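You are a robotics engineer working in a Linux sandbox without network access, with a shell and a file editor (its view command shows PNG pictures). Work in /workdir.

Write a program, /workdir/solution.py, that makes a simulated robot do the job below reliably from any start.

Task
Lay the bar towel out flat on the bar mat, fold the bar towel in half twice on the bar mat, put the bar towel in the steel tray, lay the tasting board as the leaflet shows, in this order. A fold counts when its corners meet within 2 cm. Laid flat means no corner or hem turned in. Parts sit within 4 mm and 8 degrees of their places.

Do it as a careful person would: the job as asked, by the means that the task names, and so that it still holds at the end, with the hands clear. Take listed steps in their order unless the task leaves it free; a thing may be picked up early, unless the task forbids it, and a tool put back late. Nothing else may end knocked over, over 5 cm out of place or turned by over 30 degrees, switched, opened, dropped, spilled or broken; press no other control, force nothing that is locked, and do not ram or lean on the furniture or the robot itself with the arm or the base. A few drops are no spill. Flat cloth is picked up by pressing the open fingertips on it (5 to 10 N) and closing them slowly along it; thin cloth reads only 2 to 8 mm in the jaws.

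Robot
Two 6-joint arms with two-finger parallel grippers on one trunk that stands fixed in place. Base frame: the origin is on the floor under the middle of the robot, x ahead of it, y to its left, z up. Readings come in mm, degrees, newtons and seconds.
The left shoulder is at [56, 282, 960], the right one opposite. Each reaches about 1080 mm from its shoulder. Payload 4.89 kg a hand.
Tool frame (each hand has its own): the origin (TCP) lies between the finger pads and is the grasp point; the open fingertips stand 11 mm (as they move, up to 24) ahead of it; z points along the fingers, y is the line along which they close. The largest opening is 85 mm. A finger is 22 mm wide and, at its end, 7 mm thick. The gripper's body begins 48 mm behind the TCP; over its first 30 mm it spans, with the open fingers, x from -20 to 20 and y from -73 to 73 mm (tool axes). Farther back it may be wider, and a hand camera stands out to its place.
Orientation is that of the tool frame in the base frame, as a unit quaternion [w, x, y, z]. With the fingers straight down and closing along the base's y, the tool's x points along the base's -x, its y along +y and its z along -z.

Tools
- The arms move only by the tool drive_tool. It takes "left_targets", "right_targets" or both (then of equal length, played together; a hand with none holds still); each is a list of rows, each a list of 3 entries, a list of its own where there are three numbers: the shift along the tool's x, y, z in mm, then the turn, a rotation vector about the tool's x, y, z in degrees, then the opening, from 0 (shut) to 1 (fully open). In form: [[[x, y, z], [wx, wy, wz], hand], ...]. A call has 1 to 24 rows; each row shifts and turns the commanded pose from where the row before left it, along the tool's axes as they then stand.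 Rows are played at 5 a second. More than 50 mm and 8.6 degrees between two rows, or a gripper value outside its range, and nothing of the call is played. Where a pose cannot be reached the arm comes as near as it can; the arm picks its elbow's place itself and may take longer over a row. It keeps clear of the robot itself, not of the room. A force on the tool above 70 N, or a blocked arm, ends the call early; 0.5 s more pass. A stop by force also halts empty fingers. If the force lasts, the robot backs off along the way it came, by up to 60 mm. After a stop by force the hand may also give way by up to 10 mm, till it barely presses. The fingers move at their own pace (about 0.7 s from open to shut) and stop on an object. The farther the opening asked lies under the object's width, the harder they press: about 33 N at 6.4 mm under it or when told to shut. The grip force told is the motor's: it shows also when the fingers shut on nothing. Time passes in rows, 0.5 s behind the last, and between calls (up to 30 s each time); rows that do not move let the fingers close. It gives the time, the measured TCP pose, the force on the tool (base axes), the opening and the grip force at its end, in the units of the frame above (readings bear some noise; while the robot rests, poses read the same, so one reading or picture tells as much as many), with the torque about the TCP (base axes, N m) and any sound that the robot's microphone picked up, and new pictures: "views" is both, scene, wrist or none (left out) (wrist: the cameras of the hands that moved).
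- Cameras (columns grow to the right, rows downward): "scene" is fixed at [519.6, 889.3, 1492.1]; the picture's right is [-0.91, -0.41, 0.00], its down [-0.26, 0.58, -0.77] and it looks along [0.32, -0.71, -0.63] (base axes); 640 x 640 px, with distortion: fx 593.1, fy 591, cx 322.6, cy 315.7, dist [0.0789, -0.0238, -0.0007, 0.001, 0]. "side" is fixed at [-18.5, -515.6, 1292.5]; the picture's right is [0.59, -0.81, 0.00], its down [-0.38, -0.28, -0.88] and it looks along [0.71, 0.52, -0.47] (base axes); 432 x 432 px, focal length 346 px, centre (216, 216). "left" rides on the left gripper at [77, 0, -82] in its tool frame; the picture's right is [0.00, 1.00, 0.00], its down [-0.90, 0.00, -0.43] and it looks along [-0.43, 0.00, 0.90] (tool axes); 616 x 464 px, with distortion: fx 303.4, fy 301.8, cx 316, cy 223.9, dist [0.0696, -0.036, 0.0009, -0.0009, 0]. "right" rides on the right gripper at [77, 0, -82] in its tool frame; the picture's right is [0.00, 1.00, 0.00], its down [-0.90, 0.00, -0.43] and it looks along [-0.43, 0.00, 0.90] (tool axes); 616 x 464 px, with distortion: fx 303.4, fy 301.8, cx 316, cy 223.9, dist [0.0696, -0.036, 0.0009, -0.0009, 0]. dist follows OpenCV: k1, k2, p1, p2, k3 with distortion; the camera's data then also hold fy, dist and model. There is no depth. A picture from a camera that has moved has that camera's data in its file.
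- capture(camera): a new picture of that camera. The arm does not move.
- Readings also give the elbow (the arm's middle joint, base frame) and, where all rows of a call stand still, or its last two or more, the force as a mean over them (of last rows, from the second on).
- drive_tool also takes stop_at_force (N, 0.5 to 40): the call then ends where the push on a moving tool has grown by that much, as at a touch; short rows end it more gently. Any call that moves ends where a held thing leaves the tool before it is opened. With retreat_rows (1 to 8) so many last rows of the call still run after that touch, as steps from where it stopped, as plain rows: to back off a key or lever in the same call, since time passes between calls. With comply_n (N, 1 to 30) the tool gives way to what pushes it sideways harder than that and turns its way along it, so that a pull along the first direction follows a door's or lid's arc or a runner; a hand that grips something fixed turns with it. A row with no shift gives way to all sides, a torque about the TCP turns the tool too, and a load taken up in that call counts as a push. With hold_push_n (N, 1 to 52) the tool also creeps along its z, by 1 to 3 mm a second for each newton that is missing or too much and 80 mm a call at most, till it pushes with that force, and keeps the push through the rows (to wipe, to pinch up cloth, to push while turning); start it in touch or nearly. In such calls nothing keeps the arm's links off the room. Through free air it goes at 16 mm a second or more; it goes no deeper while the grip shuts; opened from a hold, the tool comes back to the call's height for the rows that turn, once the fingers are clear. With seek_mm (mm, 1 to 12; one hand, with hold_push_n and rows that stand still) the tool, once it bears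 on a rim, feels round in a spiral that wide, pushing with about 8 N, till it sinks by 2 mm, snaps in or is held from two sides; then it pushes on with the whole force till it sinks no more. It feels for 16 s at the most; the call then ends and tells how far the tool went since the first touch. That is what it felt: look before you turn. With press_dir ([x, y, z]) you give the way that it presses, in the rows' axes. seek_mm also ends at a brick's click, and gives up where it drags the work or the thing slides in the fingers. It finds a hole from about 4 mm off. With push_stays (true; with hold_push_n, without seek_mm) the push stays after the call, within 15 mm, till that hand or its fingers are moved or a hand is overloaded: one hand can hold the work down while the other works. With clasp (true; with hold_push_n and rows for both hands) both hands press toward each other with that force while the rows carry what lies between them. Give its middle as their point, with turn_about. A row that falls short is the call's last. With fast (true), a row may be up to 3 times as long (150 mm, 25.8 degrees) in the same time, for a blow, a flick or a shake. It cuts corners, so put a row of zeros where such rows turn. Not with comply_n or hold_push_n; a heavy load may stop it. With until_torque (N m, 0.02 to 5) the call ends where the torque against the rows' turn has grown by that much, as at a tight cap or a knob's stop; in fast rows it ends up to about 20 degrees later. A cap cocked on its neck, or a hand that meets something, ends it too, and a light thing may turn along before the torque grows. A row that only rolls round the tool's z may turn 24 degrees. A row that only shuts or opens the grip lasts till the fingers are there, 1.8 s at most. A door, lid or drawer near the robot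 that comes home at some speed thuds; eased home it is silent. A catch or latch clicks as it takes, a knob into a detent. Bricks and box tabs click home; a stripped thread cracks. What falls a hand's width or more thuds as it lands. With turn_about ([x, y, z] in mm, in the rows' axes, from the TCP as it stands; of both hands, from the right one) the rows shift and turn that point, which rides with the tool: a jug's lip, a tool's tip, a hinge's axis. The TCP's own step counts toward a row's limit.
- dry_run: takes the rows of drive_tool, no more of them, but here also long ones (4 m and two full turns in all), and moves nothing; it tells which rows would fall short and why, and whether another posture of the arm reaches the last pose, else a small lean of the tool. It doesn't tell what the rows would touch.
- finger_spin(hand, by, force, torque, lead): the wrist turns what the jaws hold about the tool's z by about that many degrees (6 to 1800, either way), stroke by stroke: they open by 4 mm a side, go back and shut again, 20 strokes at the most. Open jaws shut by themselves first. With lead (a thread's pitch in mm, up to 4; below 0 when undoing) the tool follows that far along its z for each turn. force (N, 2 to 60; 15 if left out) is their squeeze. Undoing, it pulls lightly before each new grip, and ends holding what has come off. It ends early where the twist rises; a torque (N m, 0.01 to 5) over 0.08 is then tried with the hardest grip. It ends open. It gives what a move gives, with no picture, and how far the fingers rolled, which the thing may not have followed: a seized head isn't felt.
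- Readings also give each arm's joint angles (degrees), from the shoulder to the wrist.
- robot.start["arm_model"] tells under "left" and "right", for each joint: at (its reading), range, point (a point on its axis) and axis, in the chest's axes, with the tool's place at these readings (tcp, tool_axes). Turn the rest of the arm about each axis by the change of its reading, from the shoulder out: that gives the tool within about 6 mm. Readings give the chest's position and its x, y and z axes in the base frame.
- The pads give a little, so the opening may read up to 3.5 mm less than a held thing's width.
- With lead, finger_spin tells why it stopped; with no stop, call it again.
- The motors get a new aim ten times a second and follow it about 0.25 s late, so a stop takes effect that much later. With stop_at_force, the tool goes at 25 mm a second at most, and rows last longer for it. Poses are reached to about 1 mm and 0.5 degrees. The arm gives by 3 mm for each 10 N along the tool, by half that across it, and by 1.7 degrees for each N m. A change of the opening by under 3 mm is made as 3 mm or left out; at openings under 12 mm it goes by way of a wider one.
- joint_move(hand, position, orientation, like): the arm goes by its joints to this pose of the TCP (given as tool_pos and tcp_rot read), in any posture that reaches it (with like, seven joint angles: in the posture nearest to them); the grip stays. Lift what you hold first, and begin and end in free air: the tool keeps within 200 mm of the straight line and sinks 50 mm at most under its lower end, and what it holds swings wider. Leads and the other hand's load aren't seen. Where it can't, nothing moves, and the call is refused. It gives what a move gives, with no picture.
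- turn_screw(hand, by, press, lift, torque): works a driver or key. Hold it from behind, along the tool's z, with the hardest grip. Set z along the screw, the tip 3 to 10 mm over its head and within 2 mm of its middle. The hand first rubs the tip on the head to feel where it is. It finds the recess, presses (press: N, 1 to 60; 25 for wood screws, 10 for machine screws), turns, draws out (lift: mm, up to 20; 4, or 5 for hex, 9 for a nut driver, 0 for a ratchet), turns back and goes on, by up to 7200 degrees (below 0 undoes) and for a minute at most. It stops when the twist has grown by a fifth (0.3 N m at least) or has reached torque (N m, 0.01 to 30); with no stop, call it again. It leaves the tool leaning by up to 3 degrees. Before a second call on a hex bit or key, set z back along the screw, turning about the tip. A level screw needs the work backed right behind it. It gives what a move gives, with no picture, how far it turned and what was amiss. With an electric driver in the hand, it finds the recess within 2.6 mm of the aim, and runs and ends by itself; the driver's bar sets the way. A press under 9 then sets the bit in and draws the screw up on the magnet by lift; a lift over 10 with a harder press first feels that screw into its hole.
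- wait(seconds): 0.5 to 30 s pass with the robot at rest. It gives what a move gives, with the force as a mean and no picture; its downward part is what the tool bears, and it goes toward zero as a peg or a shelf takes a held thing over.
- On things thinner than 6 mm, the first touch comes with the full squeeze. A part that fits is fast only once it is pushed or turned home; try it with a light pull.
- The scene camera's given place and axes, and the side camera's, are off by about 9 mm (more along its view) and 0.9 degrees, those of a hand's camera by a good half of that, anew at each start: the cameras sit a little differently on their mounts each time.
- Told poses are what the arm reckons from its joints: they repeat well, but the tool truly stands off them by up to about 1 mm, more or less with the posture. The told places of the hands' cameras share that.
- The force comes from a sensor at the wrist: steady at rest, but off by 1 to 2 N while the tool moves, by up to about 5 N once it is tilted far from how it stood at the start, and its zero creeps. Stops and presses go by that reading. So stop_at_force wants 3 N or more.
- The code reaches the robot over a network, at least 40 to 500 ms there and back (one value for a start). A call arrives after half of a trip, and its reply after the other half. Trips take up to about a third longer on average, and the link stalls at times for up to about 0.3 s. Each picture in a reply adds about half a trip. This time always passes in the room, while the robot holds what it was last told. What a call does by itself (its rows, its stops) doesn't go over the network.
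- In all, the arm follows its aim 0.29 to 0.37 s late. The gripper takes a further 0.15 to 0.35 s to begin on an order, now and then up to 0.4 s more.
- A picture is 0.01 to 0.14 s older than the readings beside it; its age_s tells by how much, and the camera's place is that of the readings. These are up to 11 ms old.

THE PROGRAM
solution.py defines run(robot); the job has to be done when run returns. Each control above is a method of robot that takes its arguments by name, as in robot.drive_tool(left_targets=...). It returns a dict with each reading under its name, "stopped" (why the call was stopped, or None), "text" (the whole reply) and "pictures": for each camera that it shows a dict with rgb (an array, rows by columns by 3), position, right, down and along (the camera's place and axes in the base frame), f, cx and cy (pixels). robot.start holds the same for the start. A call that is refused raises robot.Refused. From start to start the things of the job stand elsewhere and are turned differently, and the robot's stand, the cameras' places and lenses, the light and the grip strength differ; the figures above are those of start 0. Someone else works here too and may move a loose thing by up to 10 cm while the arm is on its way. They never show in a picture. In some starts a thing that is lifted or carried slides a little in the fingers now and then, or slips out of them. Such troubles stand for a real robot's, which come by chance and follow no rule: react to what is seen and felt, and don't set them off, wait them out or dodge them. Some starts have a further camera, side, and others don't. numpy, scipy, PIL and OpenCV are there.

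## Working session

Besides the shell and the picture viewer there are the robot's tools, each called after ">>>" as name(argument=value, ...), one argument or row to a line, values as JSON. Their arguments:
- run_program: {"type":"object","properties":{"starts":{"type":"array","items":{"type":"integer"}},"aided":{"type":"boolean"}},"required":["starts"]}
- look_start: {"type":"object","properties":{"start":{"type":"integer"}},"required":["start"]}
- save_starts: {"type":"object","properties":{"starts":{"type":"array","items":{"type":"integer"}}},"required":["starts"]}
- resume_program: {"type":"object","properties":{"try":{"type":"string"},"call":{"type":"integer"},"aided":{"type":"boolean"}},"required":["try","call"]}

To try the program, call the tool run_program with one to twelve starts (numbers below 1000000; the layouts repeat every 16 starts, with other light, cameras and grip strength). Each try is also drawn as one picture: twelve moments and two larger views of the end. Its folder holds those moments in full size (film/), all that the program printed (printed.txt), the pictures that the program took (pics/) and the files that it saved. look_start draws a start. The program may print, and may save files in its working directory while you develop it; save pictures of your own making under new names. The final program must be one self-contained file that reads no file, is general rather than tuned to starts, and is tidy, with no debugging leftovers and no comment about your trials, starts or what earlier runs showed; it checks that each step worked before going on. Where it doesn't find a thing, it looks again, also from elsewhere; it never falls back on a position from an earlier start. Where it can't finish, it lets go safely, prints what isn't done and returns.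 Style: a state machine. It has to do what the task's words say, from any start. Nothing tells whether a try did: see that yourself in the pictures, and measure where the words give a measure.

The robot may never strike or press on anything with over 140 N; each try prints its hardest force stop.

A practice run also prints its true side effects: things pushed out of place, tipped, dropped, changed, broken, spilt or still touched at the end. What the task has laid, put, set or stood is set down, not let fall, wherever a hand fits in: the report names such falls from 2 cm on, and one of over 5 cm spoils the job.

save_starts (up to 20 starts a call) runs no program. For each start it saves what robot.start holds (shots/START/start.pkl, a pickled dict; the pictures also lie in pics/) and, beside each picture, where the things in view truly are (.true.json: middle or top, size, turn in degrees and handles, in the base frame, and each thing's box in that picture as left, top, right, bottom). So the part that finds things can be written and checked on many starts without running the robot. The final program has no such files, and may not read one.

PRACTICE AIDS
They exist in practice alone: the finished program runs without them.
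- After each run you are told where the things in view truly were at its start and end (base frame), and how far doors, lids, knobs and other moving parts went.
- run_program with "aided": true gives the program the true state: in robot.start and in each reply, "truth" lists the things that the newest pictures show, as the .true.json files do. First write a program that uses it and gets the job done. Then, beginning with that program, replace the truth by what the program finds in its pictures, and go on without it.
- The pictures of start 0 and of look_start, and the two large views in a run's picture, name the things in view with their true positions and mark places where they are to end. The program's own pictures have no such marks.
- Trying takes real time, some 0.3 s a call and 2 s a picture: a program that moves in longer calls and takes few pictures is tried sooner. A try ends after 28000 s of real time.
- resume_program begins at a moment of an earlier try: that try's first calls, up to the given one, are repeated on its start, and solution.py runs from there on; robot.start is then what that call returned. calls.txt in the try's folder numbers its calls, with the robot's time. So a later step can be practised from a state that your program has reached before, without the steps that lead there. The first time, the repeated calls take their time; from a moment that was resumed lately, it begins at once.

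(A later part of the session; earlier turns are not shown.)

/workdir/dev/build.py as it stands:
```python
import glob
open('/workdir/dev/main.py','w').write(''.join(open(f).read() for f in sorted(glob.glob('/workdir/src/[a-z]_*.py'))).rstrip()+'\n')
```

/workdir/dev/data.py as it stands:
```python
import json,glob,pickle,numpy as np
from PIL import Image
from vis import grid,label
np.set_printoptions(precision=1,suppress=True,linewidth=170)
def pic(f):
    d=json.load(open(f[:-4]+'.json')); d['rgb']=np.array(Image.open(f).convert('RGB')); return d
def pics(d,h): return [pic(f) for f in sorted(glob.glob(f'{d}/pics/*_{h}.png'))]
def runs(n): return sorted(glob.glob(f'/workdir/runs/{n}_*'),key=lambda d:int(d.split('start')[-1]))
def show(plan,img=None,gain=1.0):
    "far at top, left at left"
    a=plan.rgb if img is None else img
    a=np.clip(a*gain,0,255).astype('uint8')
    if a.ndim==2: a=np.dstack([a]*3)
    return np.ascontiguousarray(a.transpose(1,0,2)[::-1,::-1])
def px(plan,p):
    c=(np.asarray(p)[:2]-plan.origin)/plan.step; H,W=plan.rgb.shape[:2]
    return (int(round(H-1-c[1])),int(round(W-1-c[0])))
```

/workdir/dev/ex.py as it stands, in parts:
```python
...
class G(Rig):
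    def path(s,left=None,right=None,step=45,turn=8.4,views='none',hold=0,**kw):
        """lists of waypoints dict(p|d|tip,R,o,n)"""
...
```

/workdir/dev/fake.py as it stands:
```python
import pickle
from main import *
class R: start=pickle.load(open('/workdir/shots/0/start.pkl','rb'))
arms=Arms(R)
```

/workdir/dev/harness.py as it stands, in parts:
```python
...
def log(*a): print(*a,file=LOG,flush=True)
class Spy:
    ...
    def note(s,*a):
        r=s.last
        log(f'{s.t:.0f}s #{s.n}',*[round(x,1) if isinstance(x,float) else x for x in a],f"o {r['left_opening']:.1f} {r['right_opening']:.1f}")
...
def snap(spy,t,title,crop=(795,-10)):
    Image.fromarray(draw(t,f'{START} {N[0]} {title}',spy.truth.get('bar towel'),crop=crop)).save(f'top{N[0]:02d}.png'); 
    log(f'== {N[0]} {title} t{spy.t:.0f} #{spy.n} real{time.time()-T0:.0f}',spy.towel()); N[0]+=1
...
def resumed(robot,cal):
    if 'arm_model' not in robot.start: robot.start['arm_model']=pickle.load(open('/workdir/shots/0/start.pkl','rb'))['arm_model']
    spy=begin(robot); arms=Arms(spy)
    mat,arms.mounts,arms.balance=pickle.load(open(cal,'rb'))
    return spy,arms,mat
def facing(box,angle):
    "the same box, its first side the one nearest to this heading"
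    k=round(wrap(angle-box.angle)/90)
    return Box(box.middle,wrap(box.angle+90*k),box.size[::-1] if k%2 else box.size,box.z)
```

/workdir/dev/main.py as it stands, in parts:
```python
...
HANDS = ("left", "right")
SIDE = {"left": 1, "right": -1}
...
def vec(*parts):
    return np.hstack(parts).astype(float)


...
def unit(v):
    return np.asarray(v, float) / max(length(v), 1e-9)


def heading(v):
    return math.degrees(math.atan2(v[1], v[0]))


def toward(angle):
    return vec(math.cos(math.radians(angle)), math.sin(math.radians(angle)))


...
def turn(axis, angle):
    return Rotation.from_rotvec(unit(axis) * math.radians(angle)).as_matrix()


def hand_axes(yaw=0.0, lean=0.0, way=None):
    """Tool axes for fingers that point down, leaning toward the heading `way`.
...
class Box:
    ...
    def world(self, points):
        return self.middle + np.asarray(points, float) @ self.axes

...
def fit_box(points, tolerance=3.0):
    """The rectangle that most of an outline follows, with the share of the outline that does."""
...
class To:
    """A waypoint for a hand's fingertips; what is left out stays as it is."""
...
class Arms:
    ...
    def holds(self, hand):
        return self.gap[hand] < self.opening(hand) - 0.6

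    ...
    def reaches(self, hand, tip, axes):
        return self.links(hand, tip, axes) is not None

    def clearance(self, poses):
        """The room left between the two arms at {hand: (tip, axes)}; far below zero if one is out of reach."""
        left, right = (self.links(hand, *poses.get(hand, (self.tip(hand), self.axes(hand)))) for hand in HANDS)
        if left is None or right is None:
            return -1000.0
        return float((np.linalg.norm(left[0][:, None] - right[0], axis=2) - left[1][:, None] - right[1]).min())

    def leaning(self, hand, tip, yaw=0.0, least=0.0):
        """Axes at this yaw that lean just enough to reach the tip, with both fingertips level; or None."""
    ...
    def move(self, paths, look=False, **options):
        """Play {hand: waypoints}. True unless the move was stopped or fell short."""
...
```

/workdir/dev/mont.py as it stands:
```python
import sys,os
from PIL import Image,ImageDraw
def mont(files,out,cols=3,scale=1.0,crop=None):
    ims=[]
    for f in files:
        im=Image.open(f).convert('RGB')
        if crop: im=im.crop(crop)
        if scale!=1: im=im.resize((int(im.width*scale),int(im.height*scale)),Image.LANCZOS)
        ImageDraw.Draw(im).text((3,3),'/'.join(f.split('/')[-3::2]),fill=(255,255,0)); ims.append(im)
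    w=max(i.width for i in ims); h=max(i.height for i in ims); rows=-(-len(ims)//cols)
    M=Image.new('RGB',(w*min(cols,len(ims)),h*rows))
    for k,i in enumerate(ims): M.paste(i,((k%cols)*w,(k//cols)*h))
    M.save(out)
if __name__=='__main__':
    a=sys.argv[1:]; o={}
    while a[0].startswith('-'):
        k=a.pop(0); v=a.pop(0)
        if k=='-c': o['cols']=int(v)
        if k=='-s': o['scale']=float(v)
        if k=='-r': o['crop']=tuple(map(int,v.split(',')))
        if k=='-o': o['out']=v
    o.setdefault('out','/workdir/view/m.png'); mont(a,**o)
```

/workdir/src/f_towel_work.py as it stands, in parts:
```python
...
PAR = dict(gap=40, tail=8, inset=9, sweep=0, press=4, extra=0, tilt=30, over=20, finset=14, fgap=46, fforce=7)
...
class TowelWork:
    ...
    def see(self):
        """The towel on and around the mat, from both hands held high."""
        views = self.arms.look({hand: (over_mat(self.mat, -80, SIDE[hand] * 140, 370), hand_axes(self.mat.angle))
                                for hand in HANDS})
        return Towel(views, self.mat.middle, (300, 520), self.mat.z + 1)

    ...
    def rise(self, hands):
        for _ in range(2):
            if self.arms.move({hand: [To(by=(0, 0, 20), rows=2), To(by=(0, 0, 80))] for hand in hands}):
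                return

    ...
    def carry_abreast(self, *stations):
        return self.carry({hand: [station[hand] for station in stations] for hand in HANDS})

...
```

```bash
cd /workdir; D=runs/019_start65; cat $D/log.txt $D/spy.txt; python3 dev/mont.py -c 4 -s 0.7 $(ls $D/pics/*left.png | tail -4) $(ls $D/pics/*right.png | tail -4 )
```

```text
== 0 fold2 t247 #1 real8 (846 52 750) (824 59 745) (852 72 745) (851 48 749) open 0.26 top 772
Box(middle=array([789., -16.]), angle=np.float64(1.1357888744858258), size=array([131., 170.]), z=0.0)
258s #4 half o 22.9 22.9
260s #5 shut o 6.3 12.4
263s #6 up o 4.4 12.0
(821 58 913) (861 -52 780) (821 72 868) (821 50 884) open 0.12 top 914
270s #10 in o 4.4 12.0
(802 -325 754) (734 -383 745) (805 -305 745) (805 -328 746) open 0.26 top 774
1 247.4 drive_tool l [ 721.  129. 1138.] o85.3 g0 f[ 0.  0. -1.] r [ 721. -151. 1138.] o84.8 g0 f[ 0.  1. -0.] 
2 251.4 drive_tool l [830.  51. 776.] o72.0 g0 f[-0.  0.  1.] r [831. -82. 776.] o69.9 g0 f[0. 1. 0.] 
3 253.2 drive_tool l [829.  50. 768.] o72.0 g0 f[-1. -1. -0.] r [830. -81. 768.] o69.9 g0 f[0. 1. 1.] 
4 258.0 drive_tool l [813.  50. 770.] o22.9 g2 f[-1.  1.  5.] r [813. -81. 770.] o22.9 g2 f[0. 1. 5.] 
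5 260.4 drive_tool l [813.  49. 773.] o6.3 g17 f[ 0. -2.  6.] r [813. -81. 771.] o12.4 g26 f[-0.  1.  3.] 
6 262.6 drive_tool l [819.  54. 894.] o4.4 g29 f[-1. -1. -1.] r [819. -84. 897.] o12.0 g26 f[ 0.  1. -0.] 
9 268.4 drive_tool l [ 712. -302.  817.] o4.4 g28 f[-2. -4. -0.] r [ 712. -450.  819.] o12.0 g25 f[0. 4. 0.] 
10 270.5 drive_tool l [ 758. -301.  776.] o4.4 g29 f[-2. -3.  1.] r [ 758. -450.  777.] o12.0 g25 f[0. 4. 0.] 
11 273.4 drive_tool l [ 752. -285.  878.] o20.4 g0 f[-1. -1. -1.] r [ 751. -465.  879.] o19.9 g0 f[ 0.  0. -0.] 
12 276.6 drive_tool l [ 702.  130. 1125.] o20.4 g0 f[-0.  0.  0.] r [ 751. -465.  879.] o19.9 g0 f[ 0.  0. -0.] 
13 279.9 drive_tool l [ 702.  130. 1125.] o20.4 g0 f[-0. -1. -0.] r [ 720. -375.  944.] o84.8 g0 f[ 0.  0. -0.] 
```

View /workdir/view/m.png

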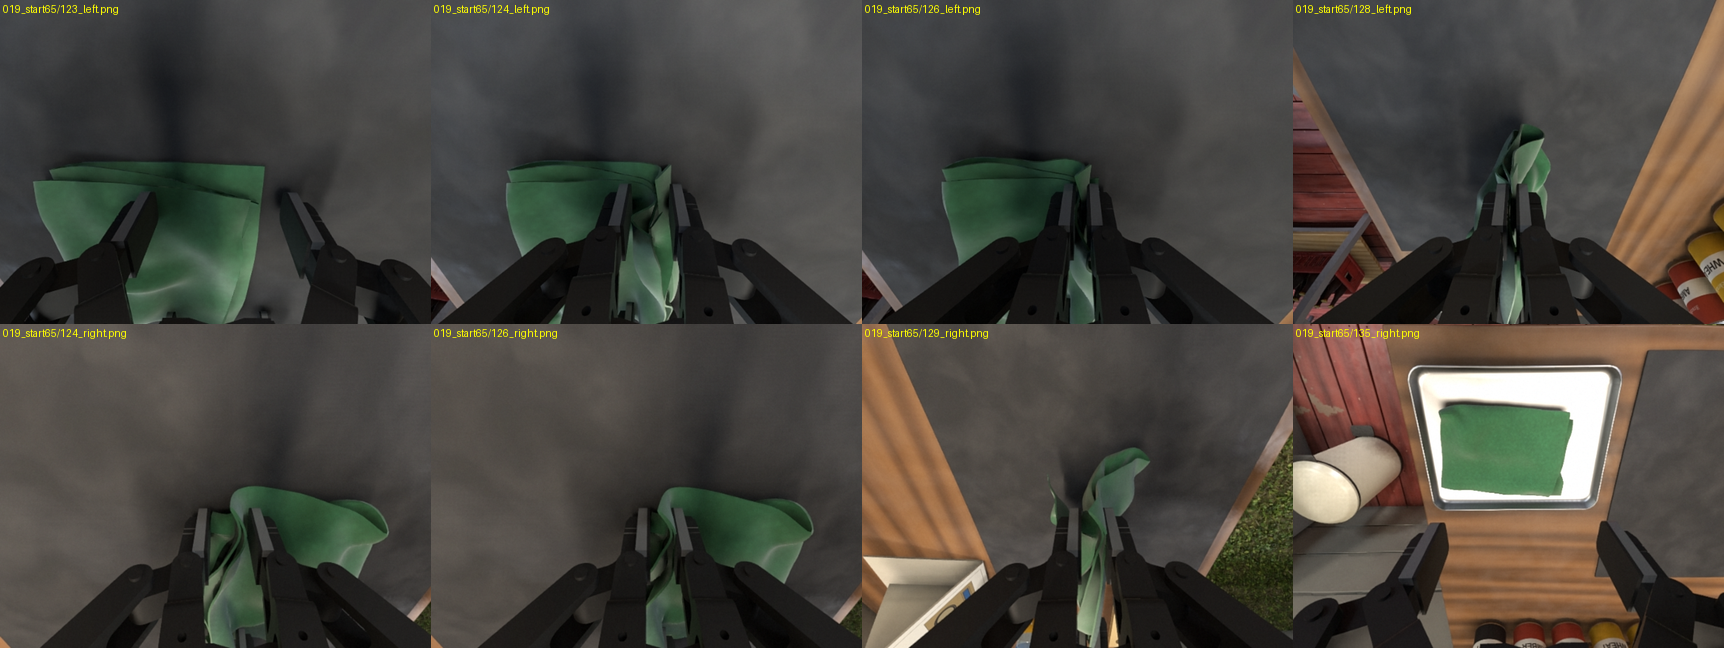

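```bash
cd /workdir/dev; cat > t_plan.py <<'E'
from fake import *
import main
def pose(mid,ang,span,up,splay,tilt):
    d=toward(90+ang); sp=splay if isinstance(splay,dict) else {h:splay for h in HANDS}
    return {h:(vec(vec(mid)+SIDE[h]*d*span/2,744+up),turn(vec(-d,0),tilt)@hand_axes(ang-SIDE[h]*90,sp[h])) for h in HANDS}
def reach(P):
    "spare reach"
    out=[]
    for h,(tip,ax) in P.items():
        lo=-60
        for m in range(-60,100,4):
            if arms.reaches(h,tip+vec(unit((tip-arms.shoulder[h])[:2])*m,0),ax): lo=m
        out.append(lo)
    return min(out)
def q(P): return reach(P),int(max(arms.clearance(P),-99))
for a1 in (0,-30,-45,-55,-65,-75,-90):
    a2=a1+90; n1,n2=toward(a1),toward(a2)
    ex=abs(n1[0])*83+abs(n2[0])*125; ey=abs(n1[1])*83+abs(n2[1])*125
    for cy in (-215+ey,-10,190-ey):
        c=vec(625+ex,cy)
        print(a1,c,'lay1',q(pose(c+n1*100,a1,222,170,0,30)),q(pose(c+n1*100,a1,222,170,dict(left=-15,right=15),30)),q(pose(c-n1*65,a1,222,10,0,30)),'scoop',[q(pose(c+n2*103,a2,135,0,s,-4)) for s in (4,10)],'top',q(pose(c,a2,135,110,10,10)),'drop',q(pose(c-n2*103,a2,135,10,10,30)))
E
python3 t_plan.py
```

```text
0 [708. -90.] lay1 (96, 112) (96, 107) (96, 112) scoop [(52, -20), (28, 32)] top (88, 22) drop (-4, -99)
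0 [708. -10.] lay1 (96, 112) (96, 107) (96, 112) scoop [(8, -14), (-16, -99)] top (56, 25) drop (60, 20)
0 [708.  65.] lay1 (96, 112) (96, 107) (96, 112) scoop [(-36, -99), (-60, -99)] top (20, 29) drop (96, 20)
-30 [759.38010851 -65.24682453] lay1 (76, 108) (72, 106) (96, 105) scoop [(-20, -99), (-36, -99)] top (84, 52) drop (96, 35)
-30 [759.38010851 -10.        ] lay1 (96, 105) (96, 104) (96, 101) scoop [(-44, -99), (-60, -99)] top (68, 58) drop (96, 42)
-30 [759.38010851  40.24682453] lay1 (96, 102) (96, 102) (96, 95) scoop [(-60, -99), (-60, -99)] top (48, 63) drop (96, 48)
-45 [772.07821049 -67.92178951] lay1 (36, 92) (48, 95) (96, 82) scoop [(-24, -99), (-36, -99)] top (96, 74) drop (96, 60)
-45 [772.07821049 -10.        ] lay1 (60, 86) (76, 90) (96, 75) scoop [(-48, -99), (-56, -99)] top (88, 74) drop (96, 69)
-45 [772.07821049  42.92178951] lay1 (80, 80) (96, 86) (96, 67) scoop [(-60, -99), (-60, -99)] top (68, 74) drop (96, 74)
-55 [775.00084975 -75.31332578] lay1 (12, 77) (32, 83) (96, 65) scoop [(-16, -99), (-24, -99)] top (96, 74) drop (96, 74)
-55 [775.00084975 -10.        ] lay1 (40, 71) (64, 76) (96, 56) scoop [(-40, -99), (-48, -99)] top (96, 74) drop (96, 74)
-55 [775.00084975  50.31332578] lay1 (60, 64) (92, 70) (96, 48) scoop [(-60, -99), (-60, -99)] top (84, 74) drop (96, 74)
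-65 [773.3657891  -86.94917096] lay1 (-12, -99) (20, 69) (96, 49) scoop [(0, 48), (0, 74)] top (96, 74) drop (96, 74)
-65 [773.3657891 -10.       ] lay1 (24, 55) (60, 62) (96, 40) scoop [(-28, -99), (-28, -99)] top (96, 74) drop (96, 74)
-65 [773.3657891   61.94917096] lay1 (48, 47) (88, 55) (96, 31) scoop [(-60, -99), (-56, -99)] top (96, 74) drop (96, 74)
-75 [ 767.22270903 -102.47577578] lay1 (-32, -99) (8, 56) (92, 35) scoop [(16, 48), (28, 74)] top (96, 74) drop (96, 74)
-75 [767.22270903 -10.        ] lay1 (12, 40) (56, 48) (96, 26) scoop [(-4, -99), (0, 74)] top (96, 74) drop (96, 74)
-75 [767.22270903  77.47577578] lay1 (44, 32) (96, 39) (56, 19) scoop [(-44, -99), (-36, -99)] top (96, 74) drop (96, 74)
-90 [ 750. -132.] lay1 (-56, -99) (-4, -99) (40, 19) scoop [(-20, -99), (-8, -99)] top (96, 74) drop (96, 74)
-90 [750. -10.] lay1 (4, 22) (60, 28) (72, 13) scoop [(32, 48), (44, 74)] top (96, 74) drop (96, 74)
-90 [750. 107.] lay1 (48, 15) (96, 19) (-20, -99) scoop [(-8, -99), (4, 74)] top (96, 74) drop (96, 74)
```

```bash
cd /workdir; cat > src/g_fold.py <<'E'
class Folding(TowelWork):
    def pair(self, middle, angle, span, up, splay=10.0, tilt=0.0, **pace):
        """A waypoint for each hand on a line across the heading `angle`, closing along that heading.

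        The hands lean apart by `splay` (one angle, or one each) and point toward the heading by `tilt`.
        """
        line = toward(angle + 90)
        return {hand: To(vec(middle + SIDE[hand] * line * span / 2, self.mat.z + up),
                         turn(vec(-line, 0), tilt) @ hand_axes(angle - SIDE[hand] * 90, lean), **pace)
                for hand, lean in zip(HANDS, np.broadcast_to(splay, 2))}

    def both(self, *stations, **options):
        """Move both hands through stations, each one waypoint for both or one for each."""
        return self.arms.move({hand: [station if isinstance(station, To) else station[hand] for station in stations]
                               for hand in HANDS}, **options)

    def stroke(self, starts, shifts, force=3):
        """Press shut fingertips on the cloth and draw them along the mat."""
        arms, mat = self.arms, self.mat
        axes = {hand: arms.leaning(hand, vec(starts[hand] + np.maximum(shifts[hand], 0), mat.z + 70), mat.angle) for hand in starts}
        if any(way is None for way in axes.values()):
            return False
        arms.move({hand: [To(vec(starts[hand], mat.z + 70), axes[hand], 0), To(rows=2), To(vec(starts[hand], mat.z + 6), step=25)]
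                   for hand in starts})
        arms.move({hand: [To(rows=4), To(by=vec(shifts[hand], 0), step=4), To()] for hand in starts}, hold_push_n=force)
        self.rise(starts)

    def clamp(self):
        """Ease off the mat and shut both grips hard. True if both hold cloth."""
        self.both(To(by=(0, 0, 1.5)), To(gap=0), To(rows=3))
        for _ in range(2):
            if min(self.arms.reply[hand + "_grip_force"] for hand in HANDS) > 15:
                break
            self.both(To(by=(0, 0, 2)), To(rows=4))
        return all(self.arms.holds(hand) for hand in HANDS)

    def let_go(self):
        arms = self.arms
        arms.move({hand: [To(gap=20, by=(0, 0, 2), rows=2), To(rows=3), To(by=-35 * arms.axes(hand)[:, 2], rows=4), To(by=(0, 0, 70))]
                   for hand in HANDS})

    def scoop(self, edge, angle, span, side, depth, splay=5):
        """Sweep the outer fingertips along the mat into the edge that faces the heading (side 1) or away (-1)."""
        middle, tilt = edge - side * toward(angle) * depth, -side * PAR['stilt']
        self.both(self.pair(middle, angle, span, 60, splay, tilt, gap=2 * depth + 18), To(),
                  self.pair(middle, angle, span, 6, splay, tilt, step=25))
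        self.both(To(rows=4), To(gap=16, rows=5), hold_push_n=4, look=True)
        return self.clamp()

    def fold_first(self, box, angle):
        """Lift the towel along its middle line, so that both halves hang, and lay it down doubled."""
        span, depth, gap, splay = box.size[1] - 28, box.size[0] / 2, PAR['fgap'], (0, 18)
        self.both(self.pair(box.middle, box.angle, span, 70, splay, gap=gap), To(),
                  self.pair(box.middle, box.angle, span, 6, splay, step=25))
        self.both(To(rows=3), To(gap=14, rows=5), hold_push_n=6)
        if not self.clamp():
            return False
        hang = depth - gap / 2 + 5
        back, tilt = -toward(angle), PAR['tilt']
        start = vec(self.mat.middle[0] - 45, -30) - back * (depth / 2 + 20)
        ok = self.carry_abreast(
            self.pair(box.middle, box.angle, span, hang + 20, splay, step=20),
            self.pair((box.middle + start) / 2 - (20, 0), (box.angle + angle) / 2, span, hang + 20, splay, tilt / 2, step=30),
            self.pair(start + back * 30, angle, span, hang + 20, splay, tilt, step=30),
            self.pair(start + back * 30, angle, span, hang + 20, splay, tilt, rows=3),
            self.pair(start + back * 52, angle, span, hang - 5, splay, tilt, step=12),
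            self.pair(start + back * (hang * 0.55 + 45), angle, span, hang * 0.5, splay, tilt, step=15),
            self.pair(start + back * (hang + 50), angle, span, 14, splay, tilt, step=15))
        note('laid', ok)
        self.let_go()
        return ok

    def fold_second(self, box):
        """Take both layers at the far end and lay them on the near end."""
        span, depth, half = box.size[1] - 30, PAR['depth'], box.size[0] / 2 - 2
        ok = self.scoop(box.world((half, 0)), box.angle, span, 1, depth)
        note('scoop', ok)
        reach = half - depth
        arc = [self.pair(box.world((reach * math.cos(a), 0)), box.angle, span, 12 + 0.85 * reach * math.sin(a), 8,
                         PAR['tilt'] * a / math.pi, step=15) for a in np.radians(np.arange(22.5, 181, 22.5))]
        self.both(*arc[:4], look=True)
        ok = self.both(*arc[4:], To(), look=True)
        note('over', ok)
        self.let_go()
        return ok


E
sed -i 's/^PAR = .*/PAR = dict(gap=40, tail=8, inset=9, sweep=0, press=4, extra=0, tilt=30, fgap=46, stilt=5, depth=22)/' src/f_towel_work.py
python3 dev/build.py; cat > solution.py <<'E'
import sys
sys.path.insert(0,'/workdir/dev')
from harness import *
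def run(robot):
    spy,arms,mat=resumed(robot,'/workdir/runs/010_start65/cal.pkl'); mat.z=744
    w=Folding(arms,mat)
    t=w.see(); snap(spy,t,'start')
    box=facing(fit_box(t.outline)[0],0); log(box)
    if not w.fold_first(box,-85): return
    t=w.see(); snap(spy,t,'fold1')
    box=facing(fit_box(t.outline)[0],0); log(box)
    w.fold_second(box)
    t=w.see(); snap(spy,t,'fold2')
E
```

```text
(no output)
```

>>> resume_program(
  try="012_start65",
  call=61,
  aided=true,
)

```text
start 65: the program ran to its end; ended at 224 s after 17 calls; force stops 0; side effects: none; picture: runs/020_start65/film.png
truly, at the start (base frame, mm): bar towel middle [945.0, -341.0, 761.0], its own corners [[885.0, -362.0, 741.0], [950.0, -431.0, 759.0], [985.0, -422.0, 744.0], [872.0, -274.0, 741.0]], 20% lying open; bar mat top [800.0, -10.0, 744.0], turned -90.0 degrees; towel tray top [725.0, -375.0, 744.0], turned -90.0 degrees; yellow taster glass middle [930.0, 329.0, 776.0], turned -81.0 degrees; yellow name block middle [849.0, 390.0, 756.0], turned -112.0 degrees; red taster glass middle [944.0, 486.0, 776.0], turned -79.0 degrees; red name block middle [800.0, 247.0, 756.0], turned -99.0 degrees; black taster glass middle [954.0, 247.0, 776.0], turned -100.0 degrees; black name block middle [843.0, 460.0, 756.0], turned -49.0 degrees; blue taster glass middle [951.0, 413.0, 776.0], turned -109.0 degrees; blue name block middle [820.0, 312.0, 756.0], turned -109.0 degrees; steel tray middle [725.0, -375.0, 751.0], turned -90.0 degrees
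truly, at the end (base frame, mm): bar towel middle [690.0, -5.0, 751.0], its own corners [[649.0, -83.0, 745.0], [676.0, -91.0, 749.0], [722.0, -64.0, 753.0], [633.0, -65.0, 750.0]], 24% lying open; bar mat top [800.0, -10.0, 744.0], turned -90.0 degrees; towel tray top [725.0, -375.0, 744.0], turned -90.0 degrees; yellow taster glass middle [930.0, 329.0, 776.0], turned -81.0 degrees; yellow name block middle [849.0, 390.0, 756.0], turned -112.0 degrees; red taster glass middle [944.0, 486.0, 776.0], turned -79.0 degrees; red name block middle [800.0, 247.0, 756.0], turned -99.0 degrees; black taster glass middle [954.0, 247.0, 776.0], turned -100.0 degrees; black name block middle [843.0, 460.0, 756.0], turned -49.0 degrees; blue taster glass middle [951.0, 413.0, 776.0], turned -109.0 degrees; blue name block middle [820.0, 312.0, 756.0], turned -109.0 degrees
```

```bash
cd /workdir; D=runs/020_start65; cat $D/log.txt $D/spy.txt; python3 dev/mont.py -c 4 -s 0.7 $(ls $D/pics/*left.png | tail -4 | head -3) $D/top01.png $(ls $D/pics/*right.png | tail -4 | head -3) $D/top02.png
```

```text
== 0 start t163 #1 real8 (937 -171 745) (966 77 747) (631 109 745) (619 -149 745) open 0.98 top 761
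Box(middle=array([791., -32.]), angle=np.float64(-4.1729862896565635), size=array([334., 256.]), z=0.0)
184s #6 laid True o 2.3 3.6
== 1 fold1 t192 #8 real94 (635 -99 750) (884 -78 749) (885 -76 745) (631 -68 745) open 0.51 top 757
Box(middle=array([754.,  -8.]), angle=np.float64(5.4987243438417295), size=array([259., 167.]), z=0.0)
210s #13 scoop True o 4.4 2.3
217s #15 over True o 4.4 2.3
== 2 fold2 t224 #17 real242 (649 -83 745) (676 -91 749) (722 -64 753) (633 -65 750) open 0.24 top 768
1 162.8 drive_tool l [ 721.  129. 1138.] o85.3 g0 f[-1. -0. -0.] r [ 720. -152. 1138.] o85.3 g0 f[ 0.  0. -0.] 
2 167.2 drive_tool l [799.  82. 774.] o46.0 g0 f[-1. -1.  1.] r [ 782. -154.  773.] o45.6 g0 f[ 0. -0. -0.] 
3 171.8 drive_tool l [800.  82. 769.] o13.2 g2 f[-1.  0.  7.] r [ 782. -152.  772.] o12.8 g4 f[-3. -0.  6.] 
4 174.1 drive_tool l [799.  82. 769.] o2.3 g28 f[ 0. -1.  4.] r [ 781. -152.  772.] o9.7 g28 f[-2.  2.  4.] 
5 179.6 drive_tool l [874. -82. 932.] o2.3 g29 f[-3. -0. -1.] r [ 641. -103.  931.] o3.1 g10 f[2. 1. 1.] 
6 183.8 drive_tool l [860.  88. 778.] o2.3 g29 f[-3. -1. -1.] r [626.  66. 776.] o3.6 g11 f[ 2. -0.  2.] 
7 186.7 drive_tool l [858. 106. 879.] o20.4 g0 f[-1. -0. -1.] r [614.  82. 877.] o19.5 g0 f[1. 1. 1.] 
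8 191.8 drive_tool l [ 720.  131. 1139.] o85.3 g0 f[-1.  0. -0.] r [ 722. -151. 1137.] o85.3 g0 f[0. 0. 0.] 
9 196.2 drive_tool l [856.  71. 774.] o62.4 g0 f[-1.  0. -0.] r [868. -70. 774.] o61.1 g0 f[0. 0. 0.] 
10 200.4 drive_tool l [855.  70. 770.] o16.8 g2 f[ 0. -0.  5.] r [868. -69. 770.] o16.8 g2 f[2. 1. 3.] 
11 207.0 drive_tool l [854.  70. 770.] o4.8 g5 f[-2.  0.  3.] r [868. -69. 771.] o2.3 g20 f[1. 1. 2.] 
12 208.7 drive_tool l [855.  70. 771.] o4.8 g5 f[-1. -0.  0.] r [868. -69. 772.] o2.3 g20 f[-0.  0.  0.] 
13 210.5 drive_tool l [855.  70. 773.] o4.4 g4 f[-0. -0. -1.] r [867. -69. 774.] o2.3 g19 f[-0.  0. -0.] 
14 213.6 drive_tool l [741.  62. 869.] o4.4 g3 f[-1. -1. -0.] r [754. -81. 868.] o2.3 g20 f[0. 0. 0.] 
15 217.0 drive_tool l [630.  52. 776.] o4.4 g3 f[-2.  0.  0.] r [645. -91. 776.] o2.3 g20 f[0. 0. 0.] 
16 220.1 drive_tool l [613.  55. 878.] o20.4 g0 f[-2.  0. -1.] r [628. -98. 878.] o19.5 g0 f[ 0.  1. -0.] 
17 223.6 drive_tool l [ 720.  130. 1138.] o85.3 g0 f[-1. -0. -0.] r [ 720. -151. 1138.] o85.3 g0 f[0. 0. 0.] 
```

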